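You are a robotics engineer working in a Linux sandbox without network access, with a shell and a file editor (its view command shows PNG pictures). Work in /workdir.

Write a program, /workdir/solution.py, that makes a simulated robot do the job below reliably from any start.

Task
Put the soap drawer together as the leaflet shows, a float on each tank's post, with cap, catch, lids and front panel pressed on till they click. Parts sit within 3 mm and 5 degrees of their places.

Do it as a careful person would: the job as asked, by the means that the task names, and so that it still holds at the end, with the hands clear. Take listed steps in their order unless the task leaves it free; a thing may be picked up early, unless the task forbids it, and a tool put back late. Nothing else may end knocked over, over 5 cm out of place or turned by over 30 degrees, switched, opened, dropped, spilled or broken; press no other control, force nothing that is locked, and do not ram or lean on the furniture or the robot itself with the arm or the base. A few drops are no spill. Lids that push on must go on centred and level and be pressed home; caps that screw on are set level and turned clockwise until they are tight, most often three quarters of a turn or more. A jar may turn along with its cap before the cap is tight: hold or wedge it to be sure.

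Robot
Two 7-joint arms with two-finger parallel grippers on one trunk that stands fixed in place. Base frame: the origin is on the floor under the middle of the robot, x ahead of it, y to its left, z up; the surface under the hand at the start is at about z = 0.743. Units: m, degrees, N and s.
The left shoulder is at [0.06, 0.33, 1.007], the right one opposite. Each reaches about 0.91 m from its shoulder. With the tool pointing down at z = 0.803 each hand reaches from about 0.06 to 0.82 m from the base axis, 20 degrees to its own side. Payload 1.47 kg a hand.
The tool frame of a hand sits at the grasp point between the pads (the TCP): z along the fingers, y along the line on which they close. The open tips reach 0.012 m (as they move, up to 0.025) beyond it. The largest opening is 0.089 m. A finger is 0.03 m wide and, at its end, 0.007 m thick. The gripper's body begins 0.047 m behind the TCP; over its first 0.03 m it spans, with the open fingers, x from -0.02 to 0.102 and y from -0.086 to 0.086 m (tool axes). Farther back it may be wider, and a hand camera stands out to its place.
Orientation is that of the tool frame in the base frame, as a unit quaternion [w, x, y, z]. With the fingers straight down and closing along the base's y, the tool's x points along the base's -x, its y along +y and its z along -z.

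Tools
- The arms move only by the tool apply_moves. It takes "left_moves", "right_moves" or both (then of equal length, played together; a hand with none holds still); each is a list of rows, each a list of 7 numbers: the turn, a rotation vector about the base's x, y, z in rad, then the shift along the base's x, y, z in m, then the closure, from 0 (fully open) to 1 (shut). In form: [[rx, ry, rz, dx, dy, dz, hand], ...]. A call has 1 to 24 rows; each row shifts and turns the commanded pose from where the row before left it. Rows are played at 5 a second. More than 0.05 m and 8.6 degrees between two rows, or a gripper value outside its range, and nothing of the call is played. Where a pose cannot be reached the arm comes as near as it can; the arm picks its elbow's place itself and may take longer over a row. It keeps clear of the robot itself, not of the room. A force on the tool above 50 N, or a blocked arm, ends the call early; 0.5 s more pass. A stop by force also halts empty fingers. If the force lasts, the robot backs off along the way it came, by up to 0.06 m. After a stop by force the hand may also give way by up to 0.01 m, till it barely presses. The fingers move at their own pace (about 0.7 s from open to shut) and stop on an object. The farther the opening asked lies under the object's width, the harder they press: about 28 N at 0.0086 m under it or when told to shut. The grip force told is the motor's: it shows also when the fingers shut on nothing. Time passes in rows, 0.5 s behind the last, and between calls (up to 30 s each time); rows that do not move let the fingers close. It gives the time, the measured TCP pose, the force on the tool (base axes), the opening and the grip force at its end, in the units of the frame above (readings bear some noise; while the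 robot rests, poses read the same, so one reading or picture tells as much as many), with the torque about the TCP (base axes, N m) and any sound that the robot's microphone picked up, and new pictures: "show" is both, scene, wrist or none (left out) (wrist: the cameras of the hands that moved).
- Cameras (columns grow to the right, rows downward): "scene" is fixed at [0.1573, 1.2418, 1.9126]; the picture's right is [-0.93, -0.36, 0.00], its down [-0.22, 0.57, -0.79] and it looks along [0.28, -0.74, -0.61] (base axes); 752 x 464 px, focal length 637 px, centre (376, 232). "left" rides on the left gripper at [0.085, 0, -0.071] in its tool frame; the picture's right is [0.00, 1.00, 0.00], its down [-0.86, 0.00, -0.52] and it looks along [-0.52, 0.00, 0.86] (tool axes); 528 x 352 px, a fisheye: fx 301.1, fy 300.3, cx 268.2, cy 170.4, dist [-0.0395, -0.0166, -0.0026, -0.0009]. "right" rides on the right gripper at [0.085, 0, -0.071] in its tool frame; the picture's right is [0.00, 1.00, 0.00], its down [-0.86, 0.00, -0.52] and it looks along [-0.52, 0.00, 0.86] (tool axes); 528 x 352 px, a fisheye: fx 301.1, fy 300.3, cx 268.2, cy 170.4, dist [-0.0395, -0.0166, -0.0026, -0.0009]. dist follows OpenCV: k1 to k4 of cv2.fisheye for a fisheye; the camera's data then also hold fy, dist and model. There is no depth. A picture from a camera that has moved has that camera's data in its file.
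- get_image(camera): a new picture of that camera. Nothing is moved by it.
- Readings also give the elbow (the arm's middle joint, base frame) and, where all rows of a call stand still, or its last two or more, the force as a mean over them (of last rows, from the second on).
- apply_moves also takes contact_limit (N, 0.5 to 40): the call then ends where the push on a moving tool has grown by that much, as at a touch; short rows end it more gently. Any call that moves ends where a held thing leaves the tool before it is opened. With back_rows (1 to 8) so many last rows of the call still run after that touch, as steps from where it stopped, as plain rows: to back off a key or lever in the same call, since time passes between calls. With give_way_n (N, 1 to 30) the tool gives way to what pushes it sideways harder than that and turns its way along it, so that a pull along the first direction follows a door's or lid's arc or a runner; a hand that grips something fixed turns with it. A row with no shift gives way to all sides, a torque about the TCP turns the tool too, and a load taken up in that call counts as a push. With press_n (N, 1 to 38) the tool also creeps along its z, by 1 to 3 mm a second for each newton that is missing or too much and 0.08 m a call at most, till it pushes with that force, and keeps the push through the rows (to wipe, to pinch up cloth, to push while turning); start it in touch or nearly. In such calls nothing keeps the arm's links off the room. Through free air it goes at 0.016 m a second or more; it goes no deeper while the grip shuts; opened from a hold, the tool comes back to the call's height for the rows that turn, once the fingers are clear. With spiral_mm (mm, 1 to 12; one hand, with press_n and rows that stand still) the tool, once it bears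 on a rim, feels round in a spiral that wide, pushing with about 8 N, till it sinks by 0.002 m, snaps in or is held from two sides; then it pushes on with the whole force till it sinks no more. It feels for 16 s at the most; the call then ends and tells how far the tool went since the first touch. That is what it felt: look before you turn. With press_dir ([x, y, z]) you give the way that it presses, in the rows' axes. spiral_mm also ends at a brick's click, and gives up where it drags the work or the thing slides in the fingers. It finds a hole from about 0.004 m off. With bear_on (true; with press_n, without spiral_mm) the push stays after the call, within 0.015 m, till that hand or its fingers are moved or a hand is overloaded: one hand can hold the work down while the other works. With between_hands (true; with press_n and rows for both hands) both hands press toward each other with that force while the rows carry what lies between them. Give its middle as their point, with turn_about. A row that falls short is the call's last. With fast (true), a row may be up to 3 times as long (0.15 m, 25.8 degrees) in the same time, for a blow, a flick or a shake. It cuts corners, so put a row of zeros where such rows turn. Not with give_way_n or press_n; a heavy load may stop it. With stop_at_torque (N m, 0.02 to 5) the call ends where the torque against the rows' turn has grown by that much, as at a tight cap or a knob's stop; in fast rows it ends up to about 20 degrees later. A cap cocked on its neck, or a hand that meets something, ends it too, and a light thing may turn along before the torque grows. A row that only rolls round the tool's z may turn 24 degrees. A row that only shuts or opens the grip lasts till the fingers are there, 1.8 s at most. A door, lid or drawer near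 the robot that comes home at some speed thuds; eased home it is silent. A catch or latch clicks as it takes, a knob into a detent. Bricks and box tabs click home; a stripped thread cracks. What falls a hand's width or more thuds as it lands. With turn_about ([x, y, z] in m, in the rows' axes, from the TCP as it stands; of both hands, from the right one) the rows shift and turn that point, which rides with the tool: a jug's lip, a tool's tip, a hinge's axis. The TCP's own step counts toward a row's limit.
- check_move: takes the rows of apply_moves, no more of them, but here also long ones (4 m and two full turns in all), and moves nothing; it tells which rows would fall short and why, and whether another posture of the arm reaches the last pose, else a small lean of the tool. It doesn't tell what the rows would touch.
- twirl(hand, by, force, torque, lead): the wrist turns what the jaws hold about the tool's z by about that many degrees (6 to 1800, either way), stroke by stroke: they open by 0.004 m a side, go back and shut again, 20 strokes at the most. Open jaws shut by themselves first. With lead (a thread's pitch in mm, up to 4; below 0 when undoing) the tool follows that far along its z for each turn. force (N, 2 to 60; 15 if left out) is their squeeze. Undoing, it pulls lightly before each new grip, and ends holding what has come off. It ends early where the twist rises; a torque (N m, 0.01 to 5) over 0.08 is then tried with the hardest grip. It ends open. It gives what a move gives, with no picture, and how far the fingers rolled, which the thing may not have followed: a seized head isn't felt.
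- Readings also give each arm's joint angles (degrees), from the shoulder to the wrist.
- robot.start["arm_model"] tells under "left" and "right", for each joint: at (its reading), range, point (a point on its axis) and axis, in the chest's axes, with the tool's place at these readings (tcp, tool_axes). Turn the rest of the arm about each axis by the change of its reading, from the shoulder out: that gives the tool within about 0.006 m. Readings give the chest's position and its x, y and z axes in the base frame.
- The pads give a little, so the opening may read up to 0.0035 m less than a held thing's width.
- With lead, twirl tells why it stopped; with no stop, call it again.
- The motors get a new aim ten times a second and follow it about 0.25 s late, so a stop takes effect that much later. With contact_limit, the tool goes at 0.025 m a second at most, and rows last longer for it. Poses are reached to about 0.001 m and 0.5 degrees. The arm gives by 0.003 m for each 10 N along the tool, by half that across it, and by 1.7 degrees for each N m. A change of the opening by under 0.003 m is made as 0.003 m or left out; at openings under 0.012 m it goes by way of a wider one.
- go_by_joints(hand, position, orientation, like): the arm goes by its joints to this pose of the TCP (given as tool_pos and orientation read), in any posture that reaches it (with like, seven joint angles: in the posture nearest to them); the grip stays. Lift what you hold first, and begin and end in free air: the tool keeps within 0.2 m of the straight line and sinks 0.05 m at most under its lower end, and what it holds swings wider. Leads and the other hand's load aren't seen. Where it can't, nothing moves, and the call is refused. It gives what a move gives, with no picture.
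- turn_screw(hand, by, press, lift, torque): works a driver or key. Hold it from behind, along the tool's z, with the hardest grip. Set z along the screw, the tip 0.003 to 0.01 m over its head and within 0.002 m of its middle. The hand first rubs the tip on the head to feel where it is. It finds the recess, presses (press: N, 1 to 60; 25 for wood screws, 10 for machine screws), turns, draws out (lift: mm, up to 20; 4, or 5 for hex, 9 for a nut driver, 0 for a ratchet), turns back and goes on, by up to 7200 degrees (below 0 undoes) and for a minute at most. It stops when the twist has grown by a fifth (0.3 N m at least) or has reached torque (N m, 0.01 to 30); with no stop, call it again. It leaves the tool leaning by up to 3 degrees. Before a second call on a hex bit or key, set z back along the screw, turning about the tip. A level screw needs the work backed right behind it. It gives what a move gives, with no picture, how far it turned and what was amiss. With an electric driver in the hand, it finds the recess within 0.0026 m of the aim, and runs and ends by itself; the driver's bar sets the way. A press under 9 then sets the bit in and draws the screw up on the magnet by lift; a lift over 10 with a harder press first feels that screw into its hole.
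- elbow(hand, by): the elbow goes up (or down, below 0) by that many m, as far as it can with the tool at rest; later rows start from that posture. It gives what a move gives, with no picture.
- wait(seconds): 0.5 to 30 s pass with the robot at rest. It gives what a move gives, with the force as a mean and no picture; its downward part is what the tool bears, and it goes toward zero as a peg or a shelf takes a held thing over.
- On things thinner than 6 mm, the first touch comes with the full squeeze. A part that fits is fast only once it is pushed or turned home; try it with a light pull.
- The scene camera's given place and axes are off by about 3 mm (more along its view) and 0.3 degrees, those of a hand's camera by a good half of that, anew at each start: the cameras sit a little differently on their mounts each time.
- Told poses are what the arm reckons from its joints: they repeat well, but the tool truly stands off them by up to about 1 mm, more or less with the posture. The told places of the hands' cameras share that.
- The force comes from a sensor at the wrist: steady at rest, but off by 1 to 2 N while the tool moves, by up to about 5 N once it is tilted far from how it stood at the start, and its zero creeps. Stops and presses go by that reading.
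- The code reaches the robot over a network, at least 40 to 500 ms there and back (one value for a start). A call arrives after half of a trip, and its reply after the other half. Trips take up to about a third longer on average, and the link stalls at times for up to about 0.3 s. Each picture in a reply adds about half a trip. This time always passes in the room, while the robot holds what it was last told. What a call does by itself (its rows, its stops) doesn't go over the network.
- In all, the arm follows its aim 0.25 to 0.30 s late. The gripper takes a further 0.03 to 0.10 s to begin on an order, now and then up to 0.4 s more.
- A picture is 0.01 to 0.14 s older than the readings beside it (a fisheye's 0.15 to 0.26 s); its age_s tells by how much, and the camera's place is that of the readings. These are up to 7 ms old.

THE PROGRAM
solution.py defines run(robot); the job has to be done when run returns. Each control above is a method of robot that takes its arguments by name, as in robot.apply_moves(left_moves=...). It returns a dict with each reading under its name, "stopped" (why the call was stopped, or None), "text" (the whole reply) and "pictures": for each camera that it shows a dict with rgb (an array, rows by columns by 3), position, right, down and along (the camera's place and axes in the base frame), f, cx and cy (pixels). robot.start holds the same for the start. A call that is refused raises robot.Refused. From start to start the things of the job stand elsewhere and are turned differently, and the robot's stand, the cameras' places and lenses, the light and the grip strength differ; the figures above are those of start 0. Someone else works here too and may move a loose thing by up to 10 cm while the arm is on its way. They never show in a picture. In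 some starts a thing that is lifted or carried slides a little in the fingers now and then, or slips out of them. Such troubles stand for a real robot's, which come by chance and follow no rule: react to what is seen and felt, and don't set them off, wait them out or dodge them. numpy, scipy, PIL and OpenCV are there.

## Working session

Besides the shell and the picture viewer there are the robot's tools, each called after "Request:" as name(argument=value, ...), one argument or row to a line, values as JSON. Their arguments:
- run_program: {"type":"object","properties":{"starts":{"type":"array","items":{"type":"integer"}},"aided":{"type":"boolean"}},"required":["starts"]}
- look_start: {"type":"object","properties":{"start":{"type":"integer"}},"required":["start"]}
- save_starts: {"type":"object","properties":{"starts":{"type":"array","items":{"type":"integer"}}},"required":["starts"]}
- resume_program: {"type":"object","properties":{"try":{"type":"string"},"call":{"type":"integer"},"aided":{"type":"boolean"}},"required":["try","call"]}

Start 0 reads:
t: 0.0
left_tool_pos: [0.4452, 0.1281, 1.0268]
left_orientation: [0.0, 0.0, 1.0, 0.0]
left_force: [0.0, 0.0, 0.0]
left_wrist_torque: [0.0, 0.0, 0.0]
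left_finger_gap: 0.0887
left_finger_force: 0.0
left_joint angles: [46.8, -8.9, -17.9, 116.2, -2.9, 72.3, -149.9]
left_elbow: [0.0752, 0.3379, 1.304]
right_tool_pos: [0.4702, -0.3379, 1.0218]
right_orientation: [-0.001, 0.002, 1.0, 0.0]
right_force: [0.0, 0.0, 0.0]
right_wrist_torque: [0.0, 0.0, 0.0]
right_finger_gap: 0.0887
right_finger_force: 0.0
right_joint angles: [82.7, -42.4, -63.4, 119.0, -37.2, 84.7, -148.9]
right_elbow: [0.084, -0.515, 1.239]
chest position: [0.0001, 0.0001, 1.007]
chest axes: [[1.0, -0.0002, 0.0], [0.0002, 1.0, 0.0], [0.0, 0.0, 1.0]]
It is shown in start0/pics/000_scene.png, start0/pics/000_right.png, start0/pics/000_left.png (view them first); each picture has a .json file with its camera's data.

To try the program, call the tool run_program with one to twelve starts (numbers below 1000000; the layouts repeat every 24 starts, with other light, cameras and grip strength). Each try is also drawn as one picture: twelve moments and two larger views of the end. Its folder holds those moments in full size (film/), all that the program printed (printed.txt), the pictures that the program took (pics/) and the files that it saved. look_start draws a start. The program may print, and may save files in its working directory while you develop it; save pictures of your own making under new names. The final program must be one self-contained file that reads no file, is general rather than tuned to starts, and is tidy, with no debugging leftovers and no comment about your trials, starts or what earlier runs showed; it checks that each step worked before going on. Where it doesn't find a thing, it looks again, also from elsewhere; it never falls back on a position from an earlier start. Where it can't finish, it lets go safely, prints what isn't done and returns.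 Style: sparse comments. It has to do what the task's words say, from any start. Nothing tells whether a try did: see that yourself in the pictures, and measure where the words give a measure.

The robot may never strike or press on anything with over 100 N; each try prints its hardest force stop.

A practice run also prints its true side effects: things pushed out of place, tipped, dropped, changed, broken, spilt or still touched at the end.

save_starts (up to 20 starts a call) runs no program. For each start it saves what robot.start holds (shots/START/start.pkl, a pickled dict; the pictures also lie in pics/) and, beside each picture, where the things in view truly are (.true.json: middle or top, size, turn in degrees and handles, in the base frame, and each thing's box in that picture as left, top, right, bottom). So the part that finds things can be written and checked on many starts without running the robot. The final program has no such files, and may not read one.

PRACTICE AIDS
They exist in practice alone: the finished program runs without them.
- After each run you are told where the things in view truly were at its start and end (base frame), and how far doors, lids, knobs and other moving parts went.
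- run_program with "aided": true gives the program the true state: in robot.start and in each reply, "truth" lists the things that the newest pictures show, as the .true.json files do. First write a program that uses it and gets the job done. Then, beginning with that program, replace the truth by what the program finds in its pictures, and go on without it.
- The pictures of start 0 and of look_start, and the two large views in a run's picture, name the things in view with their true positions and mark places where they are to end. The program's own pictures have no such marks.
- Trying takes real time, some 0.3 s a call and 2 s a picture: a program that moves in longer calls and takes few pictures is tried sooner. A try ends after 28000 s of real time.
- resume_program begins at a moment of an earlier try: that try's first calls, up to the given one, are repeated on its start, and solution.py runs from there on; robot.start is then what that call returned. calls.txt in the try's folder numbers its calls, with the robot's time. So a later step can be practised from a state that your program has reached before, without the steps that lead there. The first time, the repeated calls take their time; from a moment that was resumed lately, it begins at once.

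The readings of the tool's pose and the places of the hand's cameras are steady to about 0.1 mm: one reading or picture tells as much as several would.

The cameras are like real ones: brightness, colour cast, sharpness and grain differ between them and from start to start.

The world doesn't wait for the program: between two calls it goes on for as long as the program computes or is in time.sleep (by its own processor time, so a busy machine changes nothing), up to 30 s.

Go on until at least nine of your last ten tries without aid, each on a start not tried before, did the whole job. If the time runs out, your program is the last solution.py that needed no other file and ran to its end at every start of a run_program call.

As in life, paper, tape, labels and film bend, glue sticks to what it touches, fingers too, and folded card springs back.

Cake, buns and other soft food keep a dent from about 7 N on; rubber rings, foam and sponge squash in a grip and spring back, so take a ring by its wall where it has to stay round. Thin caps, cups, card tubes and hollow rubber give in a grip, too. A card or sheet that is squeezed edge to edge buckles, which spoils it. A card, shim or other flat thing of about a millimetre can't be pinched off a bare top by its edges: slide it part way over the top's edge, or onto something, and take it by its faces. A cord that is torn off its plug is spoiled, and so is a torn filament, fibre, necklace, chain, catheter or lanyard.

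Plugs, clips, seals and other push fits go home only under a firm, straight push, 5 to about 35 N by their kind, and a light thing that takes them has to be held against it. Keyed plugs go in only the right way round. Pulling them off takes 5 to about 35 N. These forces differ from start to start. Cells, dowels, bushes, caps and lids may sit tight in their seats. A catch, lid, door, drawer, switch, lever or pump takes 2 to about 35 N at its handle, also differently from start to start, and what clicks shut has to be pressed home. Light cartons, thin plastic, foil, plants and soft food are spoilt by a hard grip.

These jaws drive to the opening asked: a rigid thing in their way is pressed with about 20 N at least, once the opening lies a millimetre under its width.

```bash
cd /workdir; ls -laR . | head -50; for f in start0/pics/*.json; do echo $f; cat $f; echo; done; nproc; free -g; python3 -c "import cv2, scipy, numpy; print(cv2.__version__, scipy.__version__, numpy.__version__)"; pip list 2>/dev/null
```

```text
.:
total 16
drwxr-xr-x  4 agent agent 4096 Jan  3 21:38 .
drwxr-xr-x 22 root  root  4096 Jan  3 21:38 ..
drwxr-xr-x  2 agent agent 4096 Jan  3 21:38 pics
drwxr-xr-x  3 agent agent 4096 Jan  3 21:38 start0

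./pics:
total 8
drwxr-xr-x 2 agent agent 4096 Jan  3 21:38 .
drwxr-xr-x 4 agent agent 4096 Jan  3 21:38 ..

./start0:
total 12
drwxr-xr-x 3 agent agent 4096 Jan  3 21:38 .
drwxr-xr-x 4 agent agent 4096 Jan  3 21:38 ..
drwxr-xr-x 2 agent agent 4096 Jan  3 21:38 pics

./start0/pics:
total 1112
drwxr-xr-x 2 agent agent   4096 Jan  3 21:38 .
drwxr-xr-x 3 agent agent   4096 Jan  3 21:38 ..
-rw-r--r-- 1 agent agent    273 Jan  1  1970 000_left.json
-rw-r--r-- 1 agent agent 270994 Jan  1  1970 000_left.png
-rw-r--r-- 1 agent agent    274 Jan  1  1970 000_right.json
-rw-r--r-- 1 agent agent 291965 Jan  1  1970 000_right.png
-rw-r--r-- 1 agent agent    199 Jan  1  1970 000_scene.json
-rw-r--r-- 1 agent agent 547060 Jan  1  1970 000_scene.png
start0/pics/000_left.json
{"position": [0.3616, 0.1281, 1.0978], "right": [0.0006, 1.0, 0.0014], "down": [0.8552, -0.0012, 0.5183], "along": [0.5183, 0.0009, -0.8552], "f": 301.1, "cx": 268.2, "cy": 170.4, "fy": 300.3, "dist": [-0.0395, -0.0166, -0.0026, -0.0009], "model": "fisheye", "age_s": 0.22}
start0/pics/000_right.json
{"position": [0.3848, -0.3378, 1.0928], "right": [0.0047, 1.0, 0.0013], "down": [0.8559, -0.0047, 0.517], "along": [0.517, -0.0013, -0.8559], "f": 301.1, "cx": 268.2, "cy": 170.4, "fy": 300.3, "dist": [-0.0395, -0.0166, -0.0026, -0.0009], "model": "fisheye", "age_s": 0.247}
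start0/pics/000_scene.json
{"position": [0.1573, 1.2418, 1.9126], "right": [-0.9337, -0.3581, 0.0], "down": [-0.2202, 0.5741, -0.7886], "along": [0.2824, -0.7363, -0.6149], "f": 637.4, "cx": 376.0, "cy": 232.0, "age_s": 0.118}
2
               total        used        free      shared  buff/cache   available
Mem:               3           0           3           0           0           3
Swap:              0           0           0
4.12.0 1.16.1 2.3.5
```

View /workdir/start0/pics/000_scene.png

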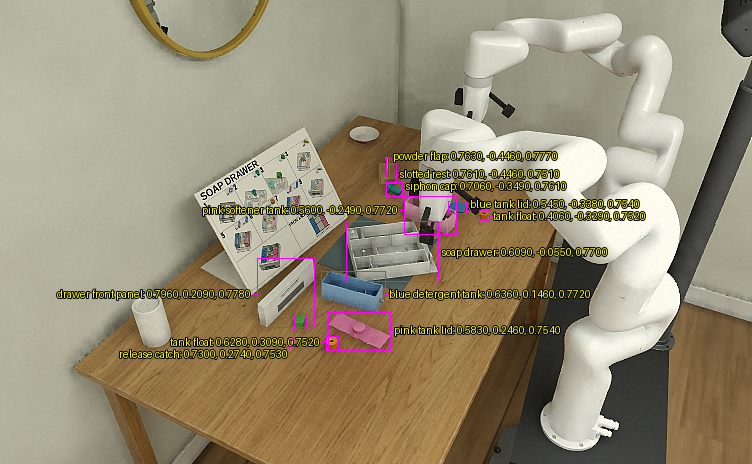

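View /workdir/start0/pics/000_right.png

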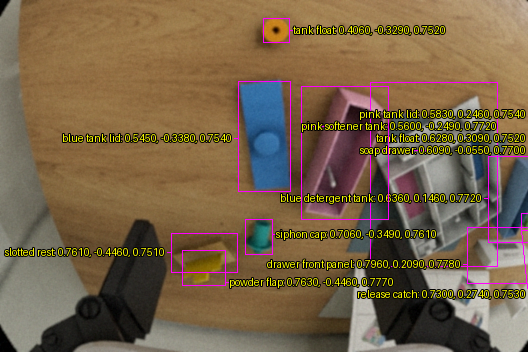

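View /workdir/start0/pics/000_left.png

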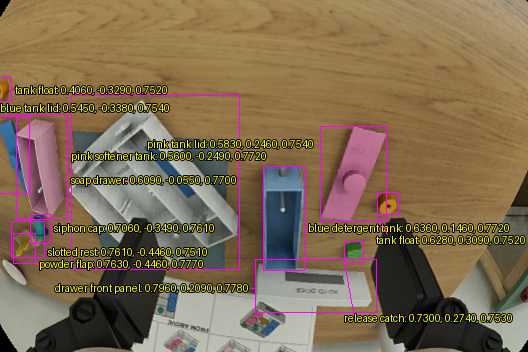

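Request:
save_starts(
  starts=[0,1,2,3,4,5,6,7,8,9,10,11,12,13,14,15,16,17,18,19],
)

```text
shots/0: start.pkl, pics/000_scene.true.json, pics/000_right.true.json, pics/000_left.true.json
shots/1: start.pkl, pics/000_scene.true.json, pics/000_right.true.json, pics/000_left.true.json
shots/2: start.pkl, pics/000_scene.true.json, pics/000_right.true.json, pics/000_left.true.json
shots/3: start.pkl, pics/000_scene.true.json, pics/000_right.true.json, pics/000_left.true.json
shots/4: start.pkl, pics/000_scene.true.json, pics/000_right.true.json, pics/000_left.true.json
shots/5: start.pkl, pics/000_scene.true.json, pics/000_right.true.json, pics/000_left.true.json
shots/6: start.pkl, pics/000_scene.true.json, pics/000_right.true.json, pics/000_left.true.json
shots/7: start.pkl, pics/000_scene.true.json, pics/000_right.true.json, pics/000_left.true.json
shots/8: start.pkl, pics/000_scene.true.json, pics/000_right.true.json, pics/000_left.true.json
shots/9: start.pkl, pics/000_scene.true.json, pics/000_right.true.json, pics/000_left.true.json
shots/10: start.pkl, pics/000_scene.true.json, pics/000_right.true.json, pics/000_left.true.json
shots/11: start.pkl, pics/000_scene.true.json, pics/000_right.true.json, pics/000_left.true.json
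shots/12: start.pkl, pics/000_scene.true.json, pics/000_right.true.json, pics/000_left.true.json
shots/13: start.pkl, pics/000_scene.true.json, pics/000_right.true.json, pics/000_left.true.json
shots/14: start.pkl, pics/000_scene.true.json, pics/000_right.true.json, pics/000_left.true.json
shots/15: start.pkl, pics/000_scene.true.json, pics/000_right.true.json, pics/000_left.true.json
shots/16: start.pkl, pics/000_scene.true.json, pics/000_right.true.json, pics/000_left.true.json
shots/17: start.pkl, pics/000_scene.true.json, pics/000_right.true.json, pics/000_left.true.json
shots/18: start.pkl, pics/000_scene.true.json, pics/000_right.true.json, pics/000_left.true.json
shots/19: start.pkl, pics/000_scene.true.json, pics/000_right.true.json, pics/000_left.true.json
```

Request:
save_starts(
  starts=[20,21,22,23],
)

```text
shots/20: start.pkl, pics/000_scene.true.json, pics/000_right.true.json, pics/000_left.true.json
shots/21: start.pkl, pics/000_scene.true.json, pics/000_right.true.json, pics/000_left.true.json
shots/22: start.pkl, pics/000_scene.true.json, pics/000_right.true.json, pics/000_left.true.json
shots/23: start.pkl, pics/000_scene.true.json, pics/000_right.true.json, pics/000_left.true.json
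```

```bash
cd /workdir; ls -R shots/0; cat shots/0/pics/000_scene.true.json; echo; python3 -c "
import pickle
d=pickle.load(open('shots/0/start.pkl','rb'))
for k,v in d.items():
    if k=='pictures':
        for c,p in v.items(): print(c,{a:(b if a!='rgb' else b.shape) for a,b in p.items()})
    else: print(k,repr(v))
"; python3 -V; which gcc g++ cc; python3 -c "import matplotlib"; python3 -c "import torch"; python3 -c "import sklearn"; python3 -c "import numba"
```

```text
shots/0:
pics
start.pkl

shots/0/pics:
000_left.json
000_left.png
000_left.true.json
000_right.json
000_right.png
000_right.true.json
000_scene.json
000_scene.png
000_scene.true.json
{"time_s": 0.0, "things": [{"name": "soap drawer", "centre": [0.609, -0.055, 0.77], "size": [0.186, 0.224, 0.048], "yaw": -58.0, "tilt": 0, "foot_top_z": [0.746, 0.794], "box": [346, 221, 438, 281]}, {"name": "blue detergent tank", "centre": [0.636, 0.146, 0.772], "size": [0.049, 0.163, 0.058], "yaw": 90.0, "tilt": 0, "foot_top_z": [0.743, 0.801], "box": [321, 271, 385, 313]}, {"name": "tank float", "centre": [0.628, 0.309, 0.752], "size": [0.028, 0.028, 0.018], "yaw": 104.0, "tilt": 0, "foot_top_z": [0.743, 0.761], "box": [326, 336, 338, 350]}, {"name": "pink softener tank", "centre": [0.56, -0.249, 0.772], "size": [0.049, 0.163, 0.058], "yaw": -104.0, "tilt": 0, "foot_top_z": [0.743, 0.801], "box": [404, 196, 456, 234]}, {"name": "tank float", "centre": [0.406, -0.329, 0.752], "size": [0.028, 0.028, 0.018], "yaw": 111.0, "tilt": 0, "foot_top_z": [0.743, 0.761], "box": [479, 210, 489, 220]}, {"name": "powder flap", "centre": [0.763, -0.446, 0.777], "size": [0.073, 0.006, 0.06], "yaw": -66.0, "tilt": 3, "foot_top_z": [0.747, 0.807], "box": [386, 157, 389, 177]}, {"name": "blue tank lid", "centre": [0.545, -0.338, 0.754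], "size": [0.049, 0.151, 0.022], "yaw": -84.0, "tilt": 0, "foot_top_z": [0.743, 0.765], "box": [448, 201, 466, 213]}, {"name": "pink tank lid", "centre": [0.583, 0.246, 0.754], "size": [0.049, 0.151, 0.022], "yaw": -101.0, "tilt": 0, "foot_top_z": [0.743, 0.765], "box": [328, 312, 390, 350]}, {"name": "siphon cap", "centre": [0.706, -0.349, 0.761], "size": [0.042, 0.042, 0.052], "yaw": -133.0, "tilt": 75, "foot_top_z": [0.728, 0.794], "box": [386, 182, 402, 196]}, {"name": "release catch", "centre": [0.73, 0.274, 0.753], "size": [0.026, 0.024, 0.02], "yaw": 102.0, "tilt": 0, "foot_top_z": [0.743, 0.763], "box": [294, 315, 306, 329]}, {"name": "drawer front panel", "centre": [0.796, 0.209, 0.778], "size": [0.206, 0.021, 0.07], "yaw": -100.0, "tilt": 0, "foot_top_z": [0.743, 0.813], "box": [257, 258, 314, 327]}, {"name": "slotted rest", "centre": [0.761, -0.446, 0.751], "size": [0.1, 0.05, 0.016], "yaw": -66.0, "tilt": 0, "foot_top_z": [0.743, 0.759], "box": [379, 163, 396, 183]}]}
stopped None
text 't: 0.0\nleft_tool_pos: [0.4452, 0.1281, 1.0268]\nleft_orientation: [0.0, 0.0, 1.0, 0.0]\nleft_force: [0.0, 0.0, 0.0]\nleft_wrist_torque: [0.0, 0.0, 0.0]\nleft_finger_gap: 0.0887\nleft_finger_force: 0.0\nleft_joint angles: [46.8, -8.9, -17.9, 116.2, -2.9, 72.3, -149.9]\nleft_elbow: [0.0752, 0.3379, 1.304]\nright_tool_pos: [0.4702, -0.3379, 1.0218]\nright_orientation: [-0.001, 0.002, 1.0, 0.0]\nright_force: [0.0, 0.0, 0.0]\nright_wrist_torque: [0.0, 0.0, 0.0]\nright_finger_gap: 0.0887\nright_finger_force: 0.0\nright_joint angles: [82.7, -42.4, -63.4, 119.0, -37.2, 84.7, -148.9]\nright_elbow: [0.084, -0.515, 1.239]\nchest position: [0.0001, 0.0001, 1.007]\nchest axes: [[1.0, -0.0002, 0.0], [0.0002, 1.0, 0.0], [0.0, 0.0, 1.0]]'
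t 0.0
left_tool_pos [0.4452, 0.1281, 1.0268]
left_orientation [0.0, 0.0, 1.0, 0.0]
left_force [0.0, 0.0, 0.0]
left_wrist_torque [0.0, 0.0, 0.0]
left_finger_gap 0.0887
left_finger_force 0.0
left_joint angles [46.8, -8.9, -17.9, 116.2, -2.9, 72.3, -149.9]
left_elbow [0.0752, 0.3379, 1.304]
right_tool_pos [0.4702, -0.3379, 1.0218]
right_orientation [-0.001, 0.002, 1.0, 0.0]
right_force [0.0, 0.0, 0.0]
right_wrist_torque [0.0, 0.0, 0.0]
right_finger_gap 0.0887
right_finger_force 0.0
right_joint angles [82.7, -42.4, -63.4, 119.0, -37.2, 84.7, -148.9]
right_elbow [0.084, -0.515, 1.239]
chest position [0.0001, 0.0001, 1.007]
chest axes [[1.0, -0.0002, 0.0], [0.0002, 1.0, 0.0], [0.0, 0.0, 1.0]]
scene {'position': array([0.1573, 1.2418, 1.9126]), 'right': array([-0.9337, -0.3581,  0.    ]), 'down': array([-0.2202,  0.5741, -0.7886]), 'along': array([ 0.2824, -0.7363, -0.6149]), 'f': 637.4, 'cx': 376.0, 'cy': 232.0, 'age_s': 0.118, 'rgb': (464, 752, 3)}
right {'position': array([ 0.3848, -0.3378,  1.0928]), 'right': array([0.0047, 1.    , 0.0013]), 'down': array([ 0.8559, -0.0047,  0.517 ]), 'along': array([ 0.517 , -0.0013, -0.8559]), 'f': 301.1, 'cx': 268.2, 'cy': 170.4, 'fy': 300.3, 'dist': array([-0.0395, -0.0166, -0.0026, -0.0009]), 'model': 'fisheye', 'age_s': 0.247, 'rgb': (352, 528, 3)}
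left {'position': array([0.3616, 0.1281, 1.0978]), 'right': array([6.0e-04, 1.0e+00, 1.4e-03]), 'down': array([ 0.8552, -0.0012,  0.5183]), 'along': array([ 0.5183,  0.0009, -0.8552]), 'f': 301.1, 'cx': 268.2, 'cy': 170.4, 'fy': 300.3, 'dist': array([-0.0395, -0.0166, -0.0026, -0.0009]), 'model': 'fisheye', 'age_s': 0.22, 'rgb': (352, 528, 3)}
arm_model {'left': {'at': [46.85, -8.87, -17.89, 116.18, -2.9, 72.32, -149.92], 'range': [[-175.0, 175.0], [-116.0, 118.0], [-175.0, 175.0], [-3.0, 181.0], [-175.0, 175.0], [-95.0, 178.0], [-175.0, 175.0]], 'point': [[0.06, 0.33, 0.0], [0.06, 0.33, 0.0], [0.0291, 0.363, 0.2895], [0.0746, 0.338, 0.2972], [0.3794, 0.1663, 0.2668], [0.3794, 0.1663, 0.2668], [0.4452, 0.1283, 0.1697]], 'axis': [[0.0, 0.0, -1.0], [0.7296, 0.6839, 0.0], [0.1055, -0.1126, -0.988], [0.4867, 0.8723, -0.0474], [-0.8248, 0.4767, 0.3042], [0.5006, 0.8657, 0.0008], [0.0, -0.0009, 1.0]], 'slides': [False, False, False, False, False, False, False], 'tcp': [0.4452, 0.1284, 0.0199], 'tool_axes': [[-1.0, -0.0007, 0.0], [-0.0007, 1.0, 0.0009], [0.0, 0.0009, -1.0]]}, 'right': {'at': [82.7, -42.44, -63.4, 118.96, -37.23, 84.72, -148.92], 'range': [[-175.0, 175.0], [-116.0, 118.0], [-175.0, 175.0], [-3.0, 181.0], [-175.0, 175.0], [-95.0, 178.0], [-175.0, 175.0]], 'point': [[0.06, -0.33, 0.0], [0.06, -0.33, 0.0], [0.0349, -0.5261, 0.2162], [0.0836, -0.5149, 0.2321], [0.4053, -0.3771, 0.2616], [0.4053, -0.3771, 0.2616], [0.4703, -0.338, 0.1646]], 'axis': [[0.0, 0.0, 1.0], [-0.9919, 0.1271, 0.0], [-0.0858, -0.6694, 0.7379], [-0.3603, 0.7114, 0.6034], [0.8543, 0.5115, -0.0929], [-0.5136, 0.858, 0.0013], [-0.0014, 0.0007, -1.0]], 'slides': [False, False, False, False, False, False, False], 'tcp': [0.4701, -0.3379, 0.0148], 'tool_axes': [[-1.0, 0.0031, 0.0014], [0.0031, 1.0, 0.0007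], [-0.0014, 0.0007, -1.0]]}}
Python 3.13.15which: no gcc in (/usr/local/sbin:/usr/local/bin:/usr/sbin:/usr/bin:/sbin:/bin)
which: no g++ in (/usr/local/sbin:/usr/local/bin:/usr/sbin:/usr/bin:/sbin:/bin)
which: no cc in (/usr/local/sbin:/usr/local/bin:/usr/sbin:/usr/bin:/sbin:/bin)
Traceback (most recent call last):
  File "<string>", line 1, in <module>
    import matplotlib
ModuleNotFoundError: No module named 'matplotlib'
Traceback (most recent call last):
  File "<string>", line 1, in <module>
    import torch
ModuleNotFoundError: No module named 'torch'
Traceback (most recent call last):
  File "<string>", line 1, in <module>
    import sklearn
ModuleNotFoundError: No module named 'sklearn'
Traceback (most recent call last):
  File "<string>", line 1, in <module>
    import numba
ModuleNotFoundError: No module named 'numba'
```

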